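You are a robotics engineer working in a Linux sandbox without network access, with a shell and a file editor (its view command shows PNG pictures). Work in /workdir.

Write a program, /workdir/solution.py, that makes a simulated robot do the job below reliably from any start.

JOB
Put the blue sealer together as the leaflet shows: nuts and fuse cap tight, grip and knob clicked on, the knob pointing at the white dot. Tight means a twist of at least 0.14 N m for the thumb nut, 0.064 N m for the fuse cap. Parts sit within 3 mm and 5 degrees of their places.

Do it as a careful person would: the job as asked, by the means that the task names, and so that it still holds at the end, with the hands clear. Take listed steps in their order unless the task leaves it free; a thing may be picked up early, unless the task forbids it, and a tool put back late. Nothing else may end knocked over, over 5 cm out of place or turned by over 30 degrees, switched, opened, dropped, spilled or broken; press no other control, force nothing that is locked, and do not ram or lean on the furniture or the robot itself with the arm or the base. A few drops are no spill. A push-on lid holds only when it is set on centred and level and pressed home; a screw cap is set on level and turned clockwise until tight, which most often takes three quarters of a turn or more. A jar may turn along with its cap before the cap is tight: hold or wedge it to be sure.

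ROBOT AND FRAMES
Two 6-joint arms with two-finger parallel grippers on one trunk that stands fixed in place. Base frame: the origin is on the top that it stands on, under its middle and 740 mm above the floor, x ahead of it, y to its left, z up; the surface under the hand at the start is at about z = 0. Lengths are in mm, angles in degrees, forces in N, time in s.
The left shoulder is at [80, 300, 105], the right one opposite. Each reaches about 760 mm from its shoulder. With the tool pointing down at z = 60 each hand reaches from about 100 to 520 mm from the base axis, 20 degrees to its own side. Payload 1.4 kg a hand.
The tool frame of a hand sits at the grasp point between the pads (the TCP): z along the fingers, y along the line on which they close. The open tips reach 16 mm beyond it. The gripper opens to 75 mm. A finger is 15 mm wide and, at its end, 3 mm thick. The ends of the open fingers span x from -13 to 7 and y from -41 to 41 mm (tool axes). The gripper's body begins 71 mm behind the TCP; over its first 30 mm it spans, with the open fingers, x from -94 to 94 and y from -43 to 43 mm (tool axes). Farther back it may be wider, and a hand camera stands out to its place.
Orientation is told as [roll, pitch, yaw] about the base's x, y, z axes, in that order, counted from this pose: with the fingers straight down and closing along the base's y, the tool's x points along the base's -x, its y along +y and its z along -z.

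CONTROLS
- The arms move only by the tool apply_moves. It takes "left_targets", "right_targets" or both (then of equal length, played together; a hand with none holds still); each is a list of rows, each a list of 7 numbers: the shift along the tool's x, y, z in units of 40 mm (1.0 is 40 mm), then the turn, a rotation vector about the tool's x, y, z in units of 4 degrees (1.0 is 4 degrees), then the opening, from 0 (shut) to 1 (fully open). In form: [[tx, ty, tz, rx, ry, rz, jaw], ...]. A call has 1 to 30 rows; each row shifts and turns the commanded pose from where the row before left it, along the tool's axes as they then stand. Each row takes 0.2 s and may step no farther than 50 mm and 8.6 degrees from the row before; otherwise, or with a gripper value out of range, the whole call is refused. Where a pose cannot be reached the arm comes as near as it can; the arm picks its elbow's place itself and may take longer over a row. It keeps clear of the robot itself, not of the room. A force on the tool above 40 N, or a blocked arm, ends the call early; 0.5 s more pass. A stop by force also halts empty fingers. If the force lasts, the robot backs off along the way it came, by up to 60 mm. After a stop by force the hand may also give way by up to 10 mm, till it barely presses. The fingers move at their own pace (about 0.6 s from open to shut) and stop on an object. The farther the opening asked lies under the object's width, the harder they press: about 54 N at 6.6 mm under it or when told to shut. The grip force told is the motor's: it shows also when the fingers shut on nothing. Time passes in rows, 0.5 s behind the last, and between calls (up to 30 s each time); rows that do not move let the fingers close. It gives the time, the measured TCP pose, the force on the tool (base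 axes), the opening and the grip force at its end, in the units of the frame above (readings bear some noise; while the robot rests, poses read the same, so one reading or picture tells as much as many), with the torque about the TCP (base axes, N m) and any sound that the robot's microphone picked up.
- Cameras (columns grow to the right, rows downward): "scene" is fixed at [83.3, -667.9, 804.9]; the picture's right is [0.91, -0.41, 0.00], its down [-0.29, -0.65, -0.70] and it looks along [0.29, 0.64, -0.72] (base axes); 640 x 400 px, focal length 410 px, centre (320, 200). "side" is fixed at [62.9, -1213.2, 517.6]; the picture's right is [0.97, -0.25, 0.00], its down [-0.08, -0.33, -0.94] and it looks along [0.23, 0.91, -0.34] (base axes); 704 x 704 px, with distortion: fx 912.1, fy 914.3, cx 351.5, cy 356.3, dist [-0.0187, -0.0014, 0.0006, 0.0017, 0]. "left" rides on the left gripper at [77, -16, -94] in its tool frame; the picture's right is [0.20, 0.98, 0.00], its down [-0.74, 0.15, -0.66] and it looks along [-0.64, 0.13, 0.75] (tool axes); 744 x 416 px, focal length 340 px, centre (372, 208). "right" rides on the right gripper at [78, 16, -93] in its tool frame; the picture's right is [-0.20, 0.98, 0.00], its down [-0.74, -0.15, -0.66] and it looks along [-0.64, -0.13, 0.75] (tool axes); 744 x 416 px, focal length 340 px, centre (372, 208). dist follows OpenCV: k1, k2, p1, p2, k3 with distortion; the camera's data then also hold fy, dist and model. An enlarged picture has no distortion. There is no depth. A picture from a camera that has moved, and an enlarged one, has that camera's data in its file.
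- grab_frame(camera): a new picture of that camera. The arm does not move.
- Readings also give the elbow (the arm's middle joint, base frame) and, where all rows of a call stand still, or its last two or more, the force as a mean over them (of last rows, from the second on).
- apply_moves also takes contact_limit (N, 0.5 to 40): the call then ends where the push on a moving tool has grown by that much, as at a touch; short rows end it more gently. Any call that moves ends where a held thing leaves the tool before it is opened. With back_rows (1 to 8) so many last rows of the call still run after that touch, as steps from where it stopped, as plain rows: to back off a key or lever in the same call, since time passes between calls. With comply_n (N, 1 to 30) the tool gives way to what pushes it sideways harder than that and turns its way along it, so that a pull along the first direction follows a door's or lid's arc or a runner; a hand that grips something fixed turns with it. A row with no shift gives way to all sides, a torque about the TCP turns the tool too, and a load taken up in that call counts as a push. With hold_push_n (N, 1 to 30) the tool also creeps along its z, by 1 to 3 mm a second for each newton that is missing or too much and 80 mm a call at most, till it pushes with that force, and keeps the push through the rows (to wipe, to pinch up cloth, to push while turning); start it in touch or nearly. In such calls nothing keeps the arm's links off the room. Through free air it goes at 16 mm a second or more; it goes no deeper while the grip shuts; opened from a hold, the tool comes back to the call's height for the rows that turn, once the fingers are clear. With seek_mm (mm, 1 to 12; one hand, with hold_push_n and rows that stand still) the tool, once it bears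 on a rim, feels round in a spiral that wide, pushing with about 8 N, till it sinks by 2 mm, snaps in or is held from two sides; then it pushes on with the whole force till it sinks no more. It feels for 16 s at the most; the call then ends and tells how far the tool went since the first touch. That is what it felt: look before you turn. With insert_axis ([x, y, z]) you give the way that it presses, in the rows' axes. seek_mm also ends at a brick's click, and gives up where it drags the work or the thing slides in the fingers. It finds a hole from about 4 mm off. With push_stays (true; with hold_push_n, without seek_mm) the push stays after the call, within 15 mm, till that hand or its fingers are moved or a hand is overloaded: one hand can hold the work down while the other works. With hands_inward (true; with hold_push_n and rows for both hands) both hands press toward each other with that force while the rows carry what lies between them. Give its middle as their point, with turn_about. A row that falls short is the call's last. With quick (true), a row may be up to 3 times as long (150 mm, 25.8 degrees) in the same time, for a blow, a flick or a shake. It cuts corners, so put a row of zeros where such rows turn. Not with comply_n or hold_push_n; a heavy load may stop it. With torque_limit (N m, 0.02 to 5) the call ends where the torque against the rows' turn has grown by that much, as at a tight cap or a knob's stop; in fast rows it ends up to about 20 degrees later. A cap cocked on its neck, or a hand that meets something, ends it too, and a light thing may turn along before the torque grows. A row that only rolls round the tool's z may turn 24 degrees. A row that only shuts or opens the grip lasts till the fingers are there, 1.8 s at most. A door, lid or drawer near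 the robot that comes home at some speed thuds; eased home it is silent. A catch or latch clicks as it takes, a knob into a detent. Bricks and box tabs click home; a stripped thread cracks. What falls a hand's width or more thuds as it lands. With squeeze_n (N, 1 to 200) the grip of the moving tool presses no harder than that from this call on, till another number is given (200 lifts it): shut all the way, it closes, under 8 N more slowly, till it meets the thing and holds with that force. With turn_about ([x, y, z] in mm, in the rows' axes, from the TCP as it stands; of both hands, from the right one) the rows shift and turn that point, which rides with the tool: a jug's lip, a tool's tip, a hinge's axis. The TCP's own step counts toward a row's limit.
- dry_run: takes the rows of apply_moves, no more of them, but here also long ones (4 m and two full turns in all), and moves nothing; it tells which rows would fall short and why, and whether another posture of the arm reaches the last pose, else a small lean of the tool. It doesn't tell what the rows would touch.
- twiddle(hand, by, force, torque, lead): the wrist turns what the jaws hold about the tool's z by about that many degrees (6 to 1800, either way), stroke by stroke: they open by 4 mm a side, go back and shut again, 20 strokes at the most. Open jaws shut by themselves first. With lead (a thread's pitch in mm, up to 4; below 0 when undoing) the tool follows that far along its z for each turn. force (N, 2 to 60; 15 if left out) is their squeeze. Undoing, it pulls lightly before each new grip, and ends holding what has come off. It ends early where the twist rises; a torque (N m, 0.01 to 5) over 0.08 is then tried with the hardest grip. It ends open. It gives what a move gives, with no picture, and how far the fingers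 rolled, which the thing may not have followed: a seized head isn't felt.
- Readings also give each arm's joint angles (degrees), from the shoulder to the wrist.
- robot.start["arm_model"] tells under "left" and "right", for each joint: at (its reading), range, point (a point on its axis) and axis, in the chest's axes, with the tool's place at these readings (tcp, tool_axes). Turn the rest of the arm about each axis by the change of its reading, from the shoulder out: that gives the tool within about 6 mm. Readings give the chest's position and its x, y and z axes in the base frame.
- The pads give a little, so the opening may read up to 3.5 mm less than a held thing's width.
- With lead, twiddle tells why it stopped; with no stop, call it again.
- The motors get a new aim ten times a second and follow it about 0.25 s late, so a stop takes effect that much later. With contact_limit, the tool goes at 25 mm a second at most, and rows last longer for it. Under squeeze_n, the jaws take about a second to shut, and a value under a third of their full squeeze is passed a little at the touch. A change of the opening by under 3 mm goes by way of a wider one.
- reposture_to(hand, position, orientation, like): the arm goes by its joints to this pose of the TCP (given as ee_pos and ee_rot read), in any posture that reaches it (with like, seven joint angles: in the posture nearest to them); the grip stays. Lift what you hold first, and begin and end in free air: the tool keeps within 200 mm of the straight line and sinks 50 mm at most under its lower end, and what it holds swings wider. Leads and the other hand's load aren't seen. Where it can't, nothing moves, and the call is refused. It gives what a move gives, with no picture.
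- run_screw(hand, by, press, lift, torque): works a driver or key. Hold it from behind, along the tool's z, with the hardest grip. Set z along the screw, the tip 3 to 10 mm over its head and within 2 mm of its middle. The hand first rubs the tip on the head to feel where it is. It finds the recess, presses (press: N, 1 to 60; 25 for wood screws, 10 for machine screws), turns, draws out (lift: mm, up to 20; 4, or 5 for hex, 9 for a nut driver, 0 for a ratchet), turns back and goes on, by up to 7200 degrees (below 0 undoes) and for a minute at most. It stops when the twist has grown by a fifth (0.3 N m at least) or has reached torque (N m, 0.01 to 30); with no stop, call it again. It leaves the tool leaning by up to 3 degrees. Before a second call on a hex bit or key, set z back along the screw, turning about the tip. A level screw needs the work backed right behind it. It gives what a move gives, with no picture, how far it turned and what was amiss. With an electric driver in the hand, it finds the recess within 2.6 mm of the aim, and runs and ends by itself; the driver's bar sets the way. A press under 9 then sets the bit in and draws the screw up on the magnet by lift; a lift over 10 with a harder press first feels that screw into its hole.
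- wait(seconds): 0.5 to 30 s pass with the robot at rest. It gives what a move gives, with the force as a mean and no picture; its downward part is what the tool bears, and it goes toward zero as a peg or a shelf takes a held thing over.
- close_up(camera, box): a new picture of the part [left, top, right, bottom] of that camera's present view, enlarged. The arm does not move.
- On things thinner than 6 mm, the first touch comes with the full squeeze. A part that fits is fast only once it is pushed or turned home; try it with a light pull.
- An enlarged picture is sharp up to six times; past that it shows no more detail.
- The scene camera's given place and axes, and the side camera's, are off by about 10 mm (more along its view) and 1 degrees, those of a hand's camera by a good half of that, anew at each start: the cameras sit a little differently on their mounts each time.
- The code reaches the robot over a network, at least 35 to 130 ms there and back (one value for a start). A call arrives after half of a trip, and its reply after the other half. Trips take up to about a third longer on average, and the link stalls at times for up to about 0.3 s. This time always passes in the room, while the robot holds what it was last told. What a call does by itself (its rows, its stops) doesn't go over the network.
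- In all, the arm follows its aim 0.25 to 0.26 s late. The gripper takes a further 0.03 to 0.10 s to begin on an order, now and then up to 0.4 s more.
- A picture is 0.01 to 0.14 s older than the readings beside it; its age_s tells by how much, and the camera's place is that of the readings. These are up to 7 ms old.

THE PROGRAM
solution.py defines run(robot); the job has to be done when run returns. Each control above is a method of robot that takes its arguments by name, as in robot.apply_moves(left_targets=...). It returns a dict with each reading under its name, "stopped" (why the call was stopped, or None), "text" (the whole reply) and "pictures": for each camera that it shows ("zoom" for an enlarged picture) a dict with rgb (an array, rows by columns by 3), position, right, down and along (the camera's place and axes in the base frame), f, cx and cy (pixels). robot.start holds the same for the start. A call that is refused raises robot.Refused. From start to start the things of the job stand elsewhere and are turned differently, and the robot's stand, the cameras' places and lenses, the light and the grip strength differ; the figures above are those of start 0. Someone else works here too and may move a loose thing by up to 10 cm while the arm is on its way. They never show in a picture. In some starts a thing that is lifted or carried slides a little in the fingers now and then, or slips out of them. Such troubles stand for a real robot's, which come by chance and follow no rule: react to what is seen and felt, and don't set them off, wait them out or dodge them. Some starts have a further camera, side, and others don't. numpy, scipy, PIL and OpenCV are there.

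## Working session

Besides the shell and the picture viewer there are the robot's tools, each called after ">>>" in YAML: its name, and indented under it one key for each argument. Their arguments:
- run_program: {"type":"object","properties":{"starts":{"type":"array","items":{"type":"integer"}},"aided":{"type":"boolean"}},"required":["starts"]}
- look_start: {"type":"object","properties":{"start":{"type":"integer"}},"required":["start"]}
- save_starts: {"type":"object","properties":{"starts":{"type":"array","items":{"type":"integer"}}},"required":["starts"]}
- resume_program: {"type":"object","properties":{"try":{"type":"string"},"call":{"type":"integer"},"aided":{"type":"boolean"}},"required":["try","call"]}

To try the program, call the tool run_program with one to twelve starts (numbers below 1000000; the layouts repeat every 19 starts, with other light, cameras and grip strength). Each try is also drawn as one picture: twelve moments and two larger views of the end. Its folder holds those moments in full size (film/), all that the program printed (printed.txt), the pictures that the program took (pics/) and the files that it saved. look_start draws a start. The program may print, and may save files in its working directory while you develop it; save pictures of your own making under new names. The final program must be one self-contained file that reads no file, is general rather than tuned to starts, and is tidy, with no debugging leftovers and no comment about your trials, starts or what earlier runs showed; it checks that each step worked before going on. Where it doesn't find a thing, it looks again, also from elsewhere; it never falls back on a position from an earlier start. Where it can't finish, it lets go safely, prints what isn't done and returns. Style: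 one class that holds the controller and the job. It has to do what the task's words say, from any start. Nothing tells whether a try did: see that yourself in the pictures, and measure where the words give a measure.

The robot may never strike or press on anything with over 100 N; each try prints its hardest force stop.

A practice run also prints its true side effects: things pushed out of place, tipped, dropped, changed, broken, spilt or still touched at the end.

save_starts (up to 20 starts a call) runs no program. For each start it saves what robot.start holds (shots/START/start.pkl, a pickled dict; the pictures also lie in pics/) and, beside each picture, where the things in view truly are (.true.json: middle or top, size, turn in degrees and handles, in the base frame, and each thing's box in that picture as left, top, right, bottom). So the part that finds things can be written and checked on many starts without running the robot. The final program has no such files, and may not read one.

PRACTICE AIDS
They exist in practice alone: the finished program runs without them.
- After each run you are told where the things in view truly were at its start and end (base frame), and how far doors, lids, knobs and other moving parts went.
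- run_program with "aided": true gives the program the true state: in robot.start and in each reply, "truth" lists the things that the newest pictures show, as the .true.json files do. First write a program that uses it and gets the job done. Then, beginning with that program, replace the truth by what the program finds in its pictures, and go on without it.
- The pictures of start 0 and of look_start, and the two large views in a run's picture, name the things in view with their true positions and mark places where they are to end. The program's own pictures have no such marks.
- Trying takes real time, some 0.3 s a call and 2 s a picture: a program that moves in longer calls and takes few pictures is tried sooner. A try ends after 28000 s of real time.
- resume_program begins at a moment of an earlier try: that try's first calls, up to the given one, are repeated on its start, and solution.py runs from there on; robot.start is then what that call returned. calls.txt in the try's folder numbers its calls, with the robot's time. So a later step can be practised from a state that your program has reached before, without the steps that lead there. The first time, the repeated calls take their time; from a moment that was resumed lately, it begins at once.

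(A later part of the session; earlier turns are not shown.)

View /workdir/pics/s.png

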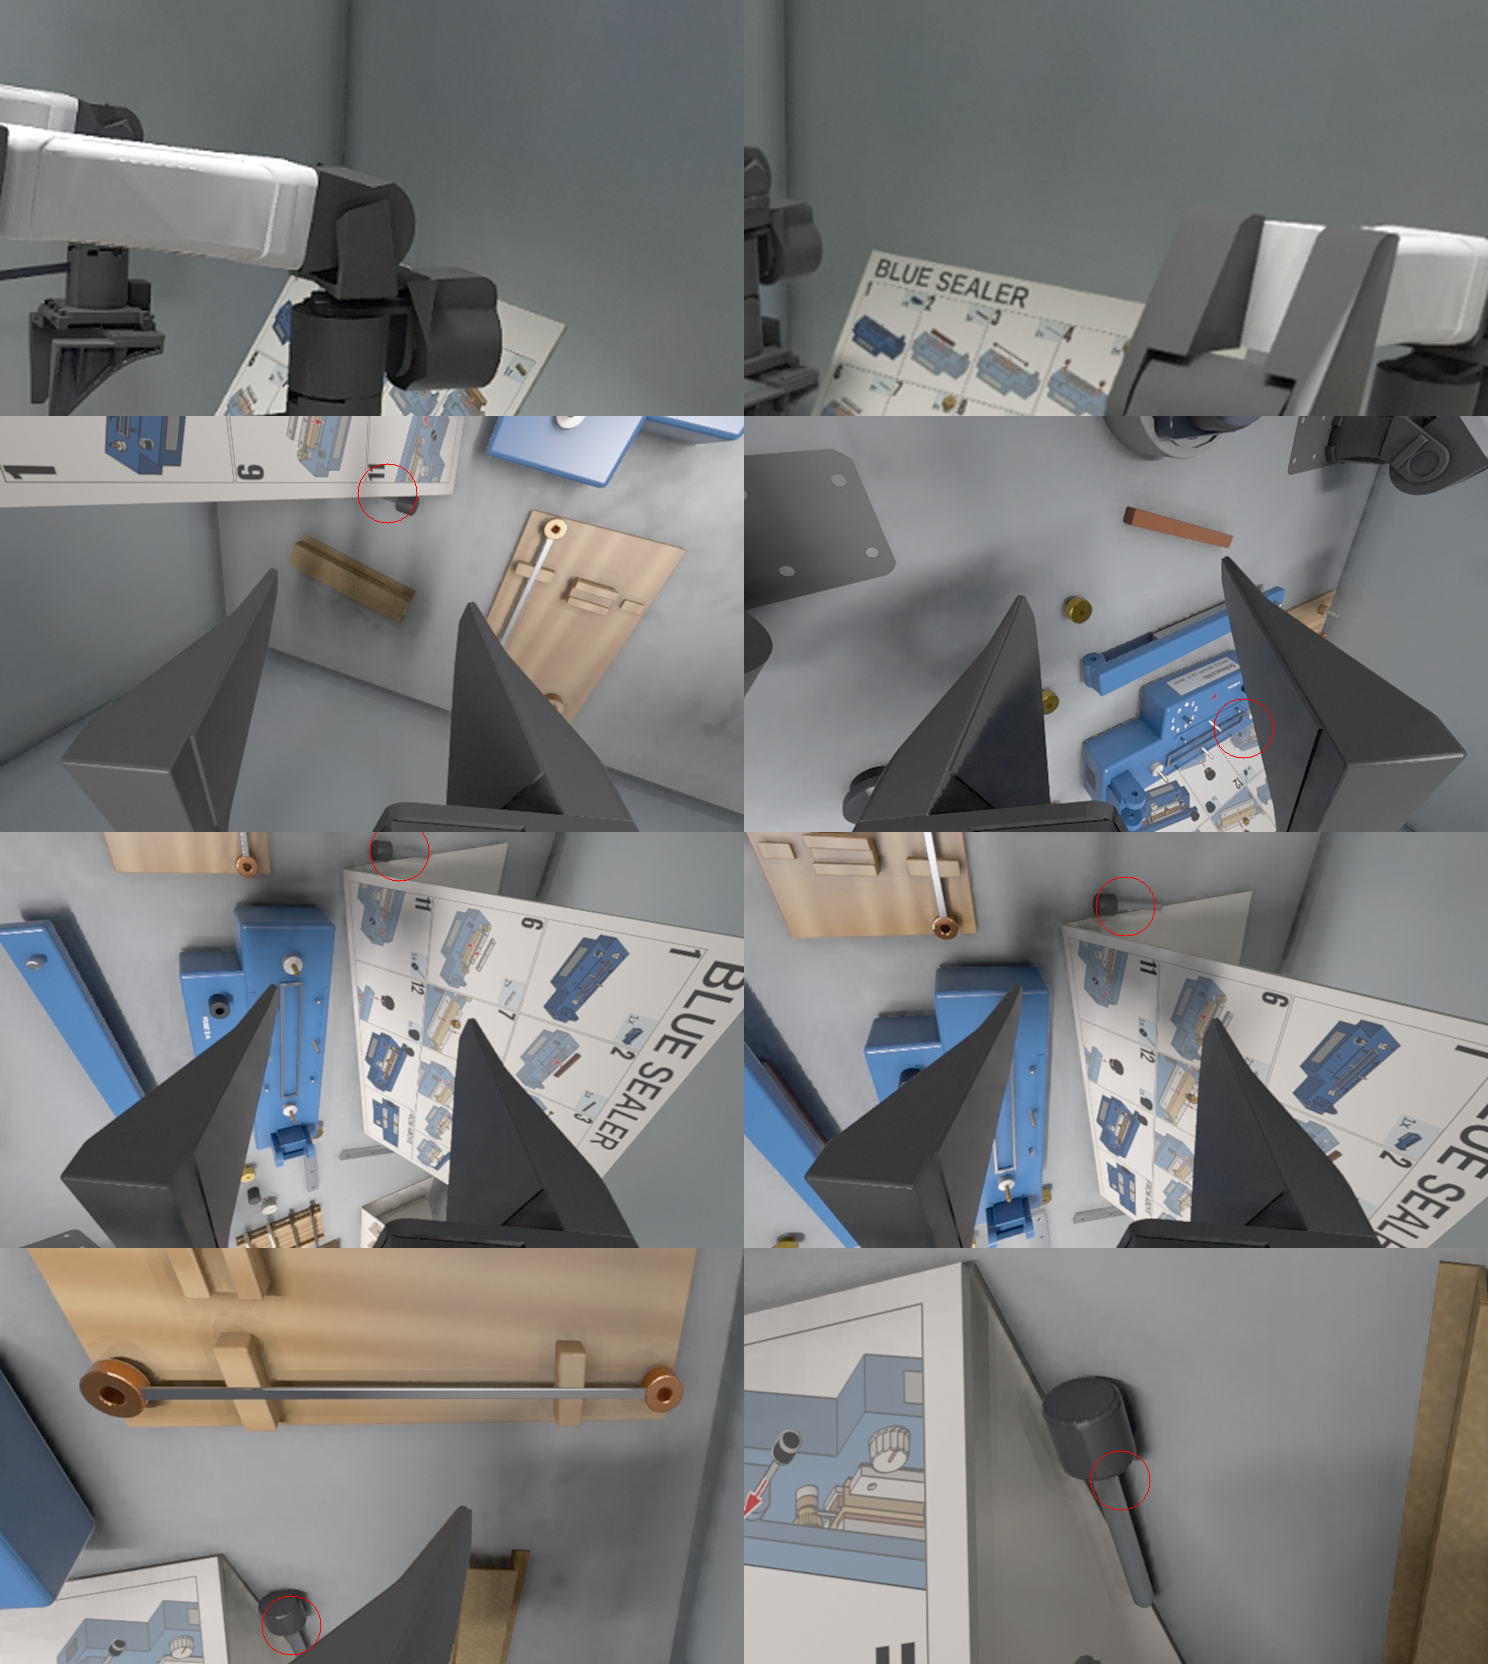

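```bash
cd /workdir; cat src/a_geometry.py src/b_vision.py
```

```text
"""Puts the blue sealer together with two arms.

Every thing is modelled as a few convex bodies whose edges are fitted to the hand cameras' pictures.
The fingers calibrate the cameras' mounts and the sealer's base calibrates the arms. Each part is then
found, picked, measured in the hand, set in its place and checked, in the order of the leaflet.
Lengths are in mm and angles in degrees; a pose is a 4 x 4 matrix.
"""
from dataclasses import dataclass
from types import SimpleNamespace

import cv2
import numpy as np
from scipy import fft
from scipy.optimize import least_squares
from scipy.spatial import ConvexHull
from scipy.spatial.distance import cdist
from scipy.spatial.transform import Rotation

# ---------------------------------------------------------------- geometry

X, Y, Z = range(3)
SAME = np.eye(4)
DOWN = np.diag([-1.0, 1, -1, 1])


def shift(x=0.0, y=0.0, z=0.0):
    offset = np.stack(np.broadcast_arrays(x, y, z), -1)
    pose = np.tile(SAME, offset.shape[:-1] + (1, 1))
    pose[..., :3, 3] = offset
    return pose


def turn(axis, degrees):
    angle = np.radians(degrees)
    pose = np.tile(SAME, angle.shape + (1, 1))
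    a, b = (axis + 1) % 3, (axis + 2) % 3
    pose[..., a, a] = pose[..., b, b] = np.cos(angle)
    pose[..., a, b], pose[..., b, a] = -np.sin(angle), np.sin(angle)
    return pose


def nudge(step):
    """The motion given by a shift and a rotation vector."""
    step = np.asarray(step, float)
    pose = shift(*step.T[:3])
    pose[..., :3, :3] = Rotation.from_rotvec(step[..., 3:], degrees=True).as_matrix()
    return pose


def step_between(one, other):
    """The shift and rotation vector, in the axes of one pose, that lead to the other."""
    pose = inverse(one) @ other
    return np.concatenate([pose[..., :3, 3], Rotation.from_matrix(pose[..., :3, :3]).as_rotvec(degrees=True)], -1)


def inverse(pose):
    return np.linalg.inv(pose)


def apply(pose, points):
    return np.asarray(points, float) @ np.swapaxes(pose[..., :3, :3], -1, -2) + pose[..., None, :3, 3]


def place_of(pose):
    return pose[..., :3, 3]


def yaw_of(pose):
    return np.degrees(np.arctan2(pose[..., 1, 0], pose[..., 0, 0]))


def levelled(pose, z):
    return shift(*pose[:2, 3], z) @ turn(Z, yaw_of(pose))


def length(vector):
    return np.linalg.norm(vector, axis=-1)


def unit(vector):
    return vector / np.maximum(length(vector), 1e-9)[..., None]


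def grid(*values):
    """All combinations of the given values, one to a row."""
    return np.stack(np.meshgrid(*values, indexing="ij"), -1).reshape(-1, len(values)).astype(float)


# ---------------------------------------------------------------- the arms

SIDES = {"left": 1, "right": -1}
OTHER = {"left": "right", "right": "left"}
ROOTS = {hand: shift(60, 300 * side, 105) for hand, side in SIDES.items()}
LOWEST = np.array([-148, -88, -74, -178, -88, -118.0])
HIGHEST = np.array([148, 118, 85, -2, 88, 118.0])
LINKS = ((Y, (20, 0, 0)), (Y, (0, 0, 264)), (Y, (245, 0, 60)), (X, (0, 0, -74)), (Z, (0, 0, 0)))
FLANGE = shift(-44, 0, -166.3) @ DOWN


def links(root, joints):
    """The poses of an arm's links, from the shoulder to the tool."""
    poses = [root @ turn(Z, joints[..., 0])]
    for i, (axis, offset) in enumerate(LINKS, 1):
        poses.append(poses[-1] @ shift(*offset) @ turn(axis, joints[..., i]))
    return poses + [poses[-1] @ FLANGE]


def tool_at(root, joints):
    return links(root, joints)[-1]


def joints_for(root, tool):
    """The joint angles that bring the tool to a pose; not numbers where it is out of reach."""
    wrist = inverse(root) @ tool @ inverse(FLANGE)
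    x, y, z = np.moveaxis(place_of(wrist), -1, 0)
    swing = np.degrees(np.arctan2(y, x))
    axes = turn(Z, -swing) @ wrist
    pitch = np.arctan2(axes[..., 0, 2], axes[..., 2, 2])
    out, up = np.hypot(x, y) - 20 + 74 * np.sin(pitch), z + 74 * np.cos(pitch)
    span, upper, fore = np.hypot(out, up), 264, np.hypot(245, 60)
    with np.errstate(invalid="ignore"):
        shoulder = np.arctan2(out, up) - np.arccos((upper ** 2 + span ** 2 - fore ** 2) / (2 * upper * span))
        elbow = np.arccos((span ** 2 - upper ** 2 - fore ** 2) / (2 * upper * fore)) - np.arctan2(245, 60)
    lean, roll = -np.arcsin(np.clip(axes[..., 1, 2], -1, 1)), np.arctan2(axes[..., 1, 0], axes[..., 1, 1])
    return np.degrees(np.stack([np.radians(swing), shoulder, elbow, pitch - shoulder - elbow, lean, roll], -1))


def read_tool(reply, hand):
    roll, pitch, yaw = reply[hand + "_ee_rot"]
    return shift(*reply[hand + "_ee_pos"]) @ turn(Z, yaw) @ turn(Y, pitch) @ turn(X, roll) @ DOWN


def read_joints(reply, hand):
    """The joint angles, worked out from the tool's pose, which is told more finely than they are."""
    return joints_for(ROOTS[hand], read_tool(reply, hand))


def beads(start, end, radius, count):
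    return np.c_[np.linspace(start, end, count), np.full(count, radius)]


# Balls (x, y, z, radius) that fill the links, by the link's number, and a finger, from its pad outward.
LINK_BALLS = {
    1: beads((0, 0, 40), (0, 0, 264), 42, 6),
    2: beads((0, 0, 60), (245, 0, 60), 40, 7),
    3: beads((50, 0, -74), (72, 0, -74), 42, 2),
    6: np.r_[beads((-44, 0, -170), (-44, 0, -105), 35, 3), beads((-10, 0, -120), (55, 0, -103), 12, 4),
             beads((6, -32, -76), (6, 32, -76), 15, 4), beads((-82, -32, -82), (-82, 32, -82), 19, 4)],
}
CAMERA_BALL = (80, -16, -100, 22)
FINGER_BALLS = np.r_[beads((4, 1.4, 15), (-4, 1.4, 15), 1.4, 4), beads((4.5, 2, 9), (-8, 2, 9), 2, 4),
                     beads((4.5, 2.6, 1), (-14, 2.6, 1), 2.6, 4), beads((4, 3.6, -10), (-22, 3.6, -10), 3.6, 4),
                     beads((2, 6, -24), (-32, 5, -24), 6, 4), beads((0, 10, -42), (-48, 7, -42), 9, 4),
                     beads((-2, 12, -60), (-88, 6, -62), 12, 5)]


def arm_balls(hand, root, joints, opening, load=()):
    """The middles and radii of the balls that fill an arm, its fingers and, last, what they hold."""
    poses = links(root, joints)
    fingers = [(FINGER_BALLS + [0, opening / 2, 0, 0]) * [1, side, 1, 1] for side in (1, -1)]
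    camera = np.multiply([CAMERA_BALL], [1, SIDES[hand], 1, 1])
    groups = list(LINK_BALLS.items()) + [(6, np.vstack([camera, *fingers, np.reshape(load, (-1, 4))]))]
    middles = np.concatenate([apply(poses[link], balls[:, :3]) for link, balls in groups], -2)
    return middles, np.concatenate([balls[:, 3] for _, balls in groups])


# ---------------------------------------------------------------- bodies and pictures

# What makes a material stand out from what lies round it: weights on the logarithms of red, green and blue.
TINTS = {"blue": (-1, 0, 1), "unblue": (1, 0, -1), "brass": (0.5, 0.5, -1), "red": (1, -0.5, -0.5),
         "black": (-0.4, -0.4, -0.2), "white": (0.6, 0.4, 0), "any": (0, 0, 0)}
LOGS = np.log(np.arange(256, dtype=np.float32) + 8)


def solid(corners, tint=None, soft=0.0, creases=False, weight=1.0):
    """A convex body: the hull of its corners, grown by `soft`. Without a tint it only hides things."""
    corners = np.asarray(corners, float)
    hull = ConvexHull(corners)
    face, gone = np.nonzero(hull.neighbors > np.arange(len(hull.neighbors))[:, None])
    one, other = hull.equations[face, :3], hull.equations[hull.neighbors[face, gone], :3]
    a, b = (corners[hull.simplices[face, (gone + k) % 3]] for k in (1, 2))
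    cuts = (length(b - a) // 8 + 1).astype(int) * ((one * other).sum(1) < 0.99999)
    edge = np.repeat(np.arange(len(cuts)), cuts)
    pieces = (b - a)[edge] / cuts[edge, None]
    starts = a[edge] + pieces * (np.arange(len(edge)) - (np.cumsum(cuts) - cuts)[edge])[:, None]
    low, high = corners.min(0) - soft, corners.max(0) + soft
    return SimpleNamespace(corners=corners, tint=tint, soft=soft, creases=creases, weight=weight, middle=(low + high) / 2,
                           half=(high - low) / 2, planes=np.unique(hull.equations.round(5), axis=0) - [0, 0, 0, soft],
                           starts=starts, pieces=pieces, one=one[edge], other=other[edge])


def box(x, y, z, tint=None, soft=0.0, **more):
    return solid(grid(*[(min(span) + soft, max(span) - soft) for span in (x, y, z)]), tint, soft, **more)


def lathe(at, profile, tint=None, axis=Z, **more):
    """A round body about the line through `at`; the profile lists (radius, height)."""
    corners = [(r * np.cos(a), r * np.sin(a), h) for r, h in profile for a in np.arange(36) * np.pi / 18]
    return solid(np.roll(corners, axis - Z, axis=1) + at, tint, **more)


def rod(at, radius, low, high, tint=None, bevel=0.0, **more):
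    return lathe(at, [(radius, low), (radius, high - bevel), (radius - bevel, high)], tint, **more)


def disc(at, radius, tint="any", **more):
    """A round mark, or the mouth of a hole."""
    return rod(at, radius, -0.02, 0.02, tint, **more)


def placed(bodies, pose):
    """The larger bodies of a model, moved to a pose, as mere obstacles."""
    return [solid(apply(pose, body.corners), soft=body.soft) for body in bodies if body.half.min() > 0.3]


def edges_of(body, eye, focal, spacing):
    """Points about `spacing` pixels apart on the edges seen from `eye`, their normals, and which are on the rim."""
    rays = body.starts - eye
    first, second = (body.one * rays).sum(1) < 0, (body.other * rays).sum(1) < 0
    rim = first != second
    keep = np.flatnonzero(rim | first & second & ((body.one * body.other).sum(1) < 0.5) & body.creases)
    across = np.cross(body.pieces[keep], unit(rays[keep]))
    pixels = length(across) * focal / length(rays[keep])
    total = np.r_[0, np.cumsum(pixels)]
    marks = np.arange(spacing / 2, total[-1], spacing)
    i = np.searchsorted(total, marks) - 1
    edge = keep[i]
    normals = unit(across[i])
    normals *= np.sign((normals * (body.one + body.other)[edge]).sum(1))[:, None]
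    points = body.starts[edge] + body.pieces[edge] * ((marks - total[i]) / pixels[i])[:, None]
    return points + body.soft * normals * rim[edge, None], normals, rim[edge]


def hidden_by(body, eye, points, margin=0.0):
    far = length(points - eye)
    rays = (points - eye) / far[:, None]
    middle = body.middle - eye
    hit = middle @ middle - (rays @ middle) ** 2 < (length(body.half) + 2 * margin) ** 2
    if hit.any():
        slope = rays[hit] @ body.planes[:, :3].T
        cut = (margin - body.planes[:, :3] @ eye - body.planes[:, 3]) / np.where(abs(slope) < 1e-9, 1e-9, slope)
        enter, leave = np.where(slope <= -1e-9, cut, 0).max(1), np.where(slope > -1e-9, cut, np.inf).min(1)
        hit[hit] = (enter < leave) & (enter < far[hit] - 0.4)
    return hit


def make_view(picture, camera, blockers=()):
    """A picture with its camera's pose and the things (bodies, pose, margin) that may block the sight."""
    rgb = np.asarray(picture["rgb"], np.uint8)
    return SimpleNamespace(rgb=rgb, focal=picture["f"], centre=np.array([picture["cx"], picture["cy"]]) - 0.5,
                           size=np.array(rgb.shape[1::-1]), camera=camera, blockers=list(blockers))


def project(view, points):
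    local = apply(inverse(view.camera), points)
    return local[..., :2] / np.maximum(local[..., 2:], 1e-3) * view.focal + view.centre


def in_sight(view, points):
    pixels = project(view, points)
    seen = ((pixels > 3) & (pixels < view.size - 4)).all(1)
    for bodies, pose, margin in view.blockers:
        back = inverse(pose)
        eye, local = place_of(back @ view.camera), apply(back, points)
        for body in bodies:
            seen[seen] = ~hidden_by(body, eye, local[seen], margin)
    return seen


def on_level(view, pixel, z):
    ray = view.camera[:3, :3] @ np.r_[(pixel - view.centre) / view.focal, 1]
    return place_of(view.camera) + ray * (z - view.camera[2, 3]) / min(ray[2], -0.05)


def sample(image, pixels):
    pixels = np.asarray(pixels, np.float32)
    return cv2.remap(np.float32(image), pixels[..., 0], pixels[..., 1], cv2.INTER_LINEAR, borderMode=cv2.BORDER_REPLICATE)


def outline(view, bodies, pose, spacing=4.0):
    """The edges of a model that a view should show."""
    eye = place_of(inverse(pose) @ view.camera)
    found = {i: edges_of(body, eye, view.focal, spacing) for i, body in enumerate(bodies) if body.tint}
    owner = np.concatenate([np.full(len(edges[0]), i) for i, edges in found.items()])
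    points, normals, rim = (np.concatenate(x) for x in zip(*found.values()))
    seen = in_sight(view, apply(pose, points))
    for i, body in enumerate(bodies):
        test = seen & (owner != i)
        seen[test] = ~hidden_by(body, eye, points[test])
    owner, points = owner[seen], points[seen]
    return SimpleNamespace(view=view, owner=owner, points=points, pixels=project(view, apply(pose, points)),
                           normals=unit(normals[seen] @ (inverse(view.camera) @ pose)[:2, :3].T),
                           weights=np.array([body.weight for body in bodies])[owner],
                           tints=np.array([TINTS[body.tint or "any"] for body in bodies])[owner] * rim[seen, None])


def trace(edges, reach):
    """Adds to an outline the edges that its picture shows across it, up to `reach` pixels away."""
    steps = np.arange(-reach - 3, reach + 4)
    lines = edges.pixels[:, None] + steps[:, None] * edges.normals[:, None]
    beside = edges.normals[:, None, ::-1] * [1, -1]
    colour = sum(np.split(sample(edges.view.rgb, np.vstack([lines + k * beside for k in (-1.2, 0, 1.2)])), 3)) / 3
    slope = length(colour[:, 3:-1] - colour[:, 1:-3])
    before, peak, after = slope[:, :-2], slope[:, 1:-1], slope[:, 2:]
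    contrast = (peak / (colour[:, 3:-3].mean(2) + 25)) ** 2
    tint = np.einsum("nlc,nc->nl", np.log(colour + 8), edges.tints)
    stands_out = np.where(edges.tints.any(1)[:, None], np.clip((tint[:, :-6] - tint[:, 6:]) / 0.2, 0, 1), 1)
    edges.strength = ((peak > before) & (peak >= after)) * stands_out * contrast / (contrast + 0.12 ** 2)
    edges.offsets = steps[3:-3] + np.clip((before - after) / np.minimum(2 * (before + after - 2 * peak), -1e-6), -0.5, 0.5)
    return edges


def match(edges, pose, blur):
    """How far each point lies from its edge (pixels), how surely, and how that changes with the pose."""
    local = inverse(edges.view.camera) @ pose
    points = apply(local, edges.points)
    flat = points[:, :2] / points[:, 2:]
    gaps = edges.offsets - ((flat * edges.view.focal + edges.view.centre - edges.pixels) * edges.normals).sum(1)[:, None]
    odds = edges.strength * np.exp(-0.5 * (gaps / blur) ** 2)
    total = odds.sum(1)
    push = np.c_[edges.normals, -(flat * edges.normals).sum(1)] * edges.view.focal / points[:, 2:] @ local[:3, :3]
    return (odds * gaps).sum(1) / (total + 1e-9), 1.2 * total / (total + 0.2), np.c_[push, np.radians(np.cross(edges.points, push))]


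def fit(views, bodies, guess, slack, reach=6.0, start=None, axes=None):
    """Fits a model's edges to pictures. `slack` is how far the guess may be off along and about its axes (or those
    of `axes`) and `reach` how many pixels to search. Gives the pose and the share of its edges that were met."""
    pose = guess if start is None else start
    spin = np.kron(np.eye(2), guess[:3, :3].T @ (guess if axes is None else axes)[:3, :3])
    stiffness = spin / np.square(slack) @ spin.T
    for stage in np.geomspace(reach, 2.5, 2 + int(np.log2(reach / 2.5))):
        outlines = [outline(view, bodies, pose) for view in views]
        outlines = [trace(edges, int(1.5 * stage + 1)) for edges in outlines if len(edges.points)]
        if not outlines:
            return guess, 0.0
        weights = np.concatenate([edges.weights for edges in outlines])
        for blur in np.geomspace(stage / 1.5, stage / 3, 6):
            gap, sure, change = (np.concatenate(x) for x in zip(*(match(edges, pose, blur) for edges in outlines)))
            trust = sure * weights / (2 * blur) ** 2
            pull = change.T @ (trust * gap) - stiffness @ step_between(guess, pose)
            pose = pose @ nudge(np.linalg.solve(change.T * trust @ change + stiffness, pull))
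    return pose, float(sure @ weights / max(weights.sum(), 20))


def edge_field(logs, tint, blur):
    """Which way a tint falls off at each pixel, as complex numbers up to 1; without a tint, with doubled angles."""
    level = cv2.GaussianBlur(logs @ np.float32(tint if any(tint) else (0.4, 0.4, 0.2)), (0, 0), blur)
    right, down = (cv2.Sobel(level, -1, k, 1 - k, scale=-(blur + 0.5) / 8) for k in (1, 0))
    size = np.sqrt(right ** 2 + down ** 2 + (0.08 if any(tint) else 0.04) ** 2)
    fall = cv2.merge([right / size, down / size]).view(np.complex64)[..., 0]
    return fall if any(tint) else fall ** 2


def search(views, bodies, pose, steps, blur, fewest=12):
    """Of the poses that the steps lead to, the one whose edges the pictures bear out best, and how well (up to 1)."""
    poses, scores, total = pose @ nudge(steps), np.zeros(len(steps)), 0
    for view in views:
        edges, frames = outline(view, bodies, pose, 1.5 + 2 * blur), np.float32(inverse(view.camera) @ poses)
        if not len(edges.points):
            continue
        total += edges.weights.sum()
        x, y, z = (frames[:, row] @ np.float32(np.c_[edges.points, np.ones(len(edges.points))]).T for row in range(3))
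        u, v = ((p / z * view.focal + float(middle + 1.5)).clip(0, int(size) + 1).astype(np.int32)
                for p, middle, size in zip((x, y), view.centre, view.size))
        left, top = (max(0, p.min() - 3 - int(3 * blur)) for p in (u, v))
        logs = LOGS[view.rgb[top:v.max() + 3 + int(3 * blur), left:u.max() + 3 + int(3 * blur)]]
        cells = (v - top) * (logs.shape[1] + 2) + u - left
        for tint in np.unique(edges.tints, axis=0):
            some = (edges.tints == tint).all(1)
            normals = (edges.normals[some] @ [1, -1j]) ** (1 if any(tint) else 2) * edges.weights[some]
            scores += (np.pad(edge_field(logs, tint, blur), 1).take(cells[:, some]) @ np.complex64(normals)).real
    return poses[scores.argmax()], scores.max() / max(total, fewest)


def steps_round(pose, view, across, depth=(0,), tilt=(0,), yaw=(0,), along=None):
    """Trial steps from a pose: along and across the thing, up and down the line of sight, and turns."""
    steps = grid(across if along is None else along, across, depth, tilt, tilt, yaw)
    steps[:, :3] = steps[:, :3] * [1, 1, 0] + steps[:, 2:3] * unit(place_of(inverse(pose) @ view.camera))
    return steps


def spaced(limit, step):
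    return np.arange(-(limit // step), limit // step + 1) * float(step)


def flattened(views, area, level, scale):
    """The pictures laid flat at a level (logarithms of their colours), each with its share in every cell."""
    xs, ys = (np.arange(*span, scale) for span in area)
    coarse = grid(ys[2::5], xs[2::5], [level])[:, [1, 0, 2]]
    cells = np.array([(scale, 0, xs[0]), (0, scale, ys[0]), (0, 0, level), (0, 0, 1)])
    flats, worths = [], []
    for view in views:
        sight = place_of(view.camera) - coarse
        worth = (in_sight(view, coarse) * unit(sight)[:, 2].clip(0) ** 3 * (300 / length(sight)) ** 2).reshape(len(ys[2::5]), -1)
        if worth.any():
            lens = np.array([(view.focal, 0, view.centre[0], 0), (0, view.focal, view.centre[1], 0), (0, 0, 1, 0)])
            flats.append(cv2.warpPerspective(LOGS[view.rgb], lens @ inverse(view.camera) @ cells, (len(xs), len(ys)),
                                             flags=cv2.WARP_INVERSE_MAP | cv2.INTER_LINEAR, borderMode=cv2.BORDER_REPLICATE))
            worths.append(cv2.resize(cv2.erode(np.float32(worth), np.ones((2, 2))), (len(xs), len(ys))))
    total = sum(worths) + 0.01
    return [(flat, worth / total) for flat, worth in zip(flats, worths)]


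def scan(views, bodies, rest, area, period, count):
    """The likeliest places on the table for a model that lies as `rest` says, with their scores.
    The pictures are laid flat at the height of its outline, which is then tried at every place and turn."""
    above = SimpleNamespace(camera=shift(0, 0, 3000) @ turn(X, 180), focal=3000, centre=np.array([500, 500]),
                            size=np.array([1000, 1000]), blockers=[])
    edges = outline(above, bodies, rest, 2)
    points = apply(rest, edges.points)
    level, radius = np.median(points[:, 2]), length(points[:, :2]).max()
    scale = max(1.5, radius / 32)
    near = abs(points[:, 2] - level) < 12
    spots, normals = points[near, :2] @ [1, 1j] / scale, edges.normals[near] @ [1, -1j]
    tints, weights = edges.tints[near], edges.weights[near] / edges.weights[near].sum()
    flats = flattened(views, area, level, scale)
    if not flats:
        return []
    size, half = flats[0][1].shape, int(radius / scale) + 2
    shape = [fft.next_fast_len(side + half) for side in size]
    spectra = {tuple(tint): fft.fft2(sum(edge_field(logs, tint, 0.9) * share for logs, share in flats), shape)
               for tint in np.unique(tints, axis=0)}
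    best, yaws = np.zeros(size), np.zeros(size)
    for yaw in np.arange(0, max(period, 1), np.degrees(2 * scale / radius)):
        spin, product = np.exp(1j * np.radians(yaw)), 0
        for tint, spectrum in spectra.items():
            some = (tints == tint).all(1)
            at, stamp = (spots[some] * spin).round(), np.zeros(shape, np.complex64)
            np.add.at(stamp, (at.imag.astype(int), at.real.astype(int)), weights[some] * (normals[some] * spin) ** (1 if any(tint) else 2))
            product = product + spectrum * fft.fft2(stamp).conj()
        score = fft.ifft2(product).real[:size[0], :size[1]]
        best, yaws = np.maximum(best, score), np.where(score > best, yaw, yaws)
    peaks = np.argwhere((best == cv2.dilate(best, np.ones((half // 2 + 5,) * 2))) & (best > 0.1))
    peaks = sorted(map(tuple, peaks), key=lambda peak: -best[peak])[:count]
    return [(shift(area[0][0] + column * scale, area[1][0] + row * scale) @ turn(Z, yaws[row, column]) @ rest, best[row, column])
            for row, column in peaks]


def corners_of(bodies, inward=0.0):
    return np.vstack([body.middle + (body.half - inward).clip(0) * grid([-1, 1], [-1, 1], [-1, 1]) for body in bodies])


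def marks_of(bodies):
    """A few points that stand for a model: its middle, its ends or its corners, by its size."""
    corners = np.vstack([body.corners for body in bodies if body.tint])
    low, high = corners.min(0), corners.max(0)
    return grid(*[(a, b) if b - a > 60 else [(a + b) / 2] for a, b in zip(low, high)])


def best_views(views, bodies, pose, count):
    """The views that show most of a model, from near and from above."""
    points = apply(pose, corners_of(bodies[:3], 3))
    points = np.vstack([points, (points + points.mean(0)) / 2])
    sights = np.array([place_of(view.camera) - points.mean(0) for view in views])
    worth = np.array([in_sight(view, points).mean() ** 3 * view.focal for view in views]) * unit(sights)[:, 2] / length(sights).clip(200)
    return [views[i] for i in np.argsort(-worth)[:count] if worth[i] > max(0.1, 0.3 * worth.max())]


def likeness(view, bodies, pose):
    """How well a picture shows a model at a pose: its edges, its first body's tint and how much of it is in sight."""
    pixel = view.focal / length(place_of(view.camera) - place_of(pose))
    edges = outline(view, bodies, pose)
    rim = (edges.owner == 0) & edges.tints.any(1)
    tinted = 1.0
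    if rim.any():
        inside, outside = (np.log(sample(view.rgb, (edges.pixels + mm * pixel * edges.normals)[None, rim])[0] + 8) for mm in (-3, 7))
        tinted = np.clip(np.median(((inside - outside) * edges.tints[rim]).sum(1)) / (0.3 if bodies[0].tint == "black" else 0.15), 0.4, 1)
    whole = outline(SimpleNamespace(**{**vars(view), "blockers": [], "centre": view.centre + 1000, "size": view.size + 2000}), bodies, pose)
    shown = min(1, edges.weights.sum() / (0.7 * whole.weights.sum() + 1e-9))
    return search([view], bodies, pose, np.zeros((1, 6)), max(0.7, 0.3 * pixel))[1] * tinted * shown
```

```bash
cd /workdir; cat src/c_models.py
```

```text
# ---------------------------------------------------------------- models

def hand_bodies(opening):
    """The fingers and the gripper's body in the tool's frame."""
    tip = [(3.8, 0, 16.3), (-4.7, 0, 16.3), (5.55, 2.75, 15), (-4.7, 2.75, 15)]
    knee = [(8.4, 0.1, -11.9), (5.9, 7.35, -11.9), (-27.3, 0.1, -11.9), (-27.3, 6.35, -11.9)]
    root = [(6.95, 3.25, -50.9), (6.95, 22.6, -50.9), (-62.7, 3.25, -50.9), (-62.7, 12, -50.9)]
    slide = [(x, y, z) for x, wide in ((9, 24), (-95, 12)) for y in (1.5, wide) for z in (-53, -72)]
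    bodies = [box((-95, 24), (-46, 46), (-90, -67))]
    for side in (1, -1):
        for corners, tint in ((tip + knee, "black"), (knee + root, "black"), (slide, None)):
            bodies.append(solid(np.add(corners, (0, opening / 2, 0)) * (1, side, 1), tint))
    return bodies


def base_bodies():
    """The sealer's base. Origin: on its top, midway between the terminals; x to the hinge, y to the back."""
    bodies = [box((-125, 165), (-40, 39.9), (-47.5, 0), "blue", 4.3), box((-85, 85.9), (-88, -30), (-47.5, 0), "blue", 4.3),
              box((-73, 73), (-9.6, 9.6), (0, 4)), rod((-58, -62, 0), 7.95, 0, 16, "unblue", 0.3),
              disc((-58, -62, 16), 3.75), rod((55, -62, 0), 2.95, 0, 11.5, "any", 1),
              disc((55, -82, 0), 2.5, "white"), disc((5, -72, 0.3), 4, "red")]
    for side in (-1, 1):
        cheek = [(145 + 12 * np.cos(a), y * side, 27.7 + 12 * np.sin(a)) for a in np.linspace(0, np.pi, 19) for y in (15, 23)]
        bodies += [rod((92 * side, 0, 0), 7.9, 0, 8, "white", 0.4), rod((92 * side, 0, 0), 2.4, 8, 24.4, "brass", 0.7),
                   rod((0, 25.5 * side, 0), 2.4, 0, 18.6, "any", 0.7),
                   rod((52 * side, 25.5, 0), 2.4, 0, 6.2, "any", 1), rod((52 * side, -25.5, 0), 2.4, 0, 6.2, "any", 1),
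                   box((145 + 12 * side, 145 + 15.5 * side), (-15, 15), (0, 27)),
                   solid(cheek + [(x, y * side, 0) for x in (133, 157) for y in (15, 23)], "any", creases=True),
                   disc((145, 15 * side, 27.7), 3.5, axis=Y), disc((145, 23 * side, 27.7), 3.5, axis=Y)]
    return bodies


BASE, BASE_HEIGHT = base_bodies(), 50
LINK_BODIES = {1: [box((-38, 38), (-38, 38), (-20, 300))], 2: [box((-35, 280), (-38, 38), (-35, 98))],
               3: [box((-35, 105), (-38, 38), (-110, 0))], 6: [box((-98, 0), (-50, 50), (-205, -67)), box((0, 104), (-42, 42), (-135, -78))]}
STAND = [box((-55, 55), (-55, 55), (0, 900))] + [box((15, 105), (y - 45, y + 45), (0, 140)) for y in (-300, 300)]

LEAFLET = [box((0, 1), (-210, 210), (6, 307), "white"), box((2, 160), (-208, 208), (0, 305))]

LEANING = turn(Y, 30)
NEXT_PLACE = [box((0, 200), (-500, 0), (0, 320))]
BOARD = [box((-100, 100), (-55, 55), (0, 8), "brass", 0.7), rod((-60, -30, 0), 8.7, 8, 20, "any", 0.4, creases=True),
         box((39.5, 60), (-23, 8), (8, 20), "any", creases=True), box((46, 54), (-45.5, -34), (8, 13.4), "any")] + [
    box((x - 4.8, x + 4.8), (20.5, 50), (8, 19.1), "any", creases=True) for x in (-55.3, 55.3)]
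UP, TIP = np.array([0, 0, 1.0]), 16.3


def kind_of(name, bodies, period, width, pinches, depth, entry, drop=0.0, rests=(SAME,), way=UP, squeeze=200, twist=0.0, clicks=False):
    """A kind of part. It stands on its origin, looks the same after a turn by `period` and rests as `rests` say.
    It is pinched across its `width` at one of the `pinches`, with the fingertips `depth` beyond. It comes to
    its place against `way`, can first touch `entry` short of it and is let go `drop` short of it."""
    low, high = corners_of(bodies).min(0), corners_of(bodies).max(0)
    radius, long = (high - low)[1:].max() / 2, high[0] - low[0] > 50
    count = int((high - low)[0 if long else 2] / radius)
    inset = np.eye(3)[0 if long else 2] * ((high - low) / 2 - radius).clip(0)
    yaws = [0] if period < 360 else [0, 180] if long else np.arange(0, 360, 15)
    at, yaw, skew, tilt, lean = grid(range(len(pinches)), yaws, (0, -15, 15) if long else [0],
                                     np.arange(-50, 31, 10) if long else np.arange(-180, 180, 10), (0, -10, 10, -20, 20)).T
    points = np.array(pinches, float)[at.astype(int)]
    tips = points[:, Z] - low[Z] - depth * np.cos(np.radians(tilt))
    sideways = abs(np.sin(np.radians(lean)))
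    rise = (np.maximum(3.3, 1.2 + (width / 2 + 5.5) * sideways) + 4.7 * abs(np.sin(np.radians(tilt))) - tips).clip(0)
    grasps = shift(*(points + np.outer(rise, UP)).T) @ turn(Z, yaw + skew) @ turn(Y, tilt) @ turn(X, lean) @ DOWN @ shift(z=depth - TIP)
    holds = (lean == 0) | (tips + rise + width / 2 * sideways < high[Z] - low[Z] - 1)
    return SimpleNamespace(
        name=name, bodies=bodies, period=period, width=width, entry=entry, drop=drop, rests=rests, way=way, squeeze=squeeze,
        twist=twist, clicks=clicks, ends=grid([low[X], high[X]] if period else [0], [0], [0]), long=long, low=low, high=high, turns=turn(Z, np.arange(0, 360, max(period, 15))),
        balls=beads((low + high) / 2 - inset, (low + high) / 2 + inset, radius, count), grasps=grasps[holds],
        rough=((lean != 0) | (skew != 0))[holds], awkward=(abs(points[:, X]) / 60 + abs(lean) / 8 + abs(skew) / 10)[holds])


def along(z, *xs):
    return [(x, 0, z) for x in sorted({*xs, *np.negative(xs)})]


BAR = kind_of("insulating bar", [box((-70, 70), (-7, 7), (0, 14), "red", 0.7)], 180, 14, along(10, 0, 15, 30, 45, 58), 3, 4)
ELEMENT = kind_of("heating element", [box((-84, 84), (-2, 2), (6.6, 7.3), "any", weight=0.3)] + [
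    body for x in (-92, 92) for body in (rod((x, 0, 0), 7.9, 0, 8, "red", 0.4), disc((x, 0, 8), 3.2))],
    180, 4, along(7, 0, 18, 36), 3.5, 16.4, drop=5, rests=(shift(z=14), SAME))
NUT = kind_of("thumb nut", [lathe((0, 0, 0), [(10.4, 8.3), (11, 8.9), (11, 16.4), (10, 18)], "brass"),
                            rod((0, 0, 0), 6.1, 0, 8.3, "brass"), disc((0, 0, 18), 2.8), disc((0, 0, 18), 10, weight=0.5)],
              0, 21.4, [(0, 0, 13)], 4, 9.6, drop=4.6, twist=0.14)
COVER = kind_of("strip cover", [box((-68, 68), (-12.3, 12.3), (0, 17), "brass", 0.1, creases=True),
                                box((-68, 68), (-20.5, 20.5), (0, 1), "brass")], 180, 24.6, along(12, 0, 15, 30, 45, 58), 4, 18.6)
STRIP = kind_of("clamp strip", [box((-65, 65), (-10, 10), (0, 8), "any", 0.3, creases=True)] + [
    disc((x, 0, 8), 2.9, weight=3) for x in (-52, 0, 52)], 180, 20, along(6.5, 0, 15, 30, 45, 57), 3, 17.6, drop=13.6)
FUSE = kind_of("fuse", [rod((0, 0, 0), 2.95, 0, 32, "any", 0.4, creases=True)], 0, 6, [(0, 0, 27)], 4, 14, squeeze=12)
KNOB = kind_of("timer knob", [lathe((0, 0, 0), [(13.2, 1), (13.1, 16), (12.7, 16.6)], "any", weight=0.3), disc((0, 0, 16.6), 13, "white"),
                              rod((0, 0, 0), 14.2, 0, 1, "any", weight=0.3), box((-1.15, 1.15), (-12, -0.1), (16.6, 16.9), "red", weight=3)],
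               360, 26, [(0, 0, 11)], 4.5, 10.5, clicks=True)
CAP = kind_of("fuse cap", [lathe((0, 0, 0), [(10, 0), (10, 18), (9.25, 22)], "black"), disc((0, 0, 22), 9, weight=0.5)],
              0, 19.6, [(0, 0, 16)], 5, 22, drop=2, twist=0.064)
LEVER = kind_of("pressure arm", [box((-143, 143), (-14, 14), (18, 36), "blue", 2.5), box((-75, 55), (-9, 9), (0, 18)),
                                 rod((132.5, 0, 10), 10, -14, 14, "blue", axis=Y), rod((-122.5, 0, 0), 3, 36, 46, "unblue", 1, weight=6),
                                 disc((132.5, -14, 10), 3.5, axis=Y), disc((132.5, 14, 10), 3.5, axis=Y)],
                360, 28, along(29, 0, 20, 40, 60), 6, 22)
PIN = kind_of("hinge pin", [lathe((0, 0, 0), [(8.1, -14), (8.9, -13.2), (8.9, -0.8), (8.1, 0)], "black", axis=X),
                            lathe((0, 0, 0), [(3, 0), (3, 48.2), (2, 50)], "any", axis=X, weight=0.3)],
              360, 17.8, [(-8.5, 0, 0)], 4, 50, drop=1, rests=(shift(7, 0, 8.8) @ turn(Y, 7),), way=np.array([0, -1.0, 0]))
PIN.turns = turn(X, [0, -15, 15, -30, 30])
GRIP = kind_of("palm grip", [lathe((0, 0, 0), [(19.3, 13), (19.85, 15), (19.85, 20), (18.5, 22.6), (12, 25.2), (3, 26)], "black"),
                             rod((0, 0, 0), 15.5, 0, 13, "black")], 0, 39.6, [(0, 0, 17.5)], 4.5, 10, clicks=True)

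# The leaflet's steps: each part with its place on the base.
STEPS = [(BAR, SAME), (ELEMENT, shift(z=8)), (NUT, shift(92, 0, 16)), (NUT, shift(-92, 0, 16)), (COVER, SAME),
         (STRIP, shift(0, 25.5, 1)), (STRIP, shift(0, -25.5, 1)), (NUT, shift(0, 25.5, 9)), (NUT, shift(0, -25.5, 9)),
         (FUSE, shift(-58, -62, 2)), (KNOB, shift(55, -62, 1)), (CAP, shift(-58, -62, 12)), (LEVER, shift(12.5, 0, 17.7)),
         (PIN, shift(145, -23, 27.7) @ turn(Z, 90)), (GRIP, shift(-110, 0, 53.7))]


def pointed(view, pose):
    """The knob's pose, turned so that its pointer lies where a picture shows red."""
    poses = pose @ turn(Z, np.arange(0, 360, 4))
    colours = sample(view.rgb, project(view, apply(poses, grid([0], np.arange(-9, -3), [16.8]))))
    return poses[cv2.GaussianBlur((np.log(colours + 8) @ TINTS["red"]).mean(1), (1, 5), 0).argmax()]
```

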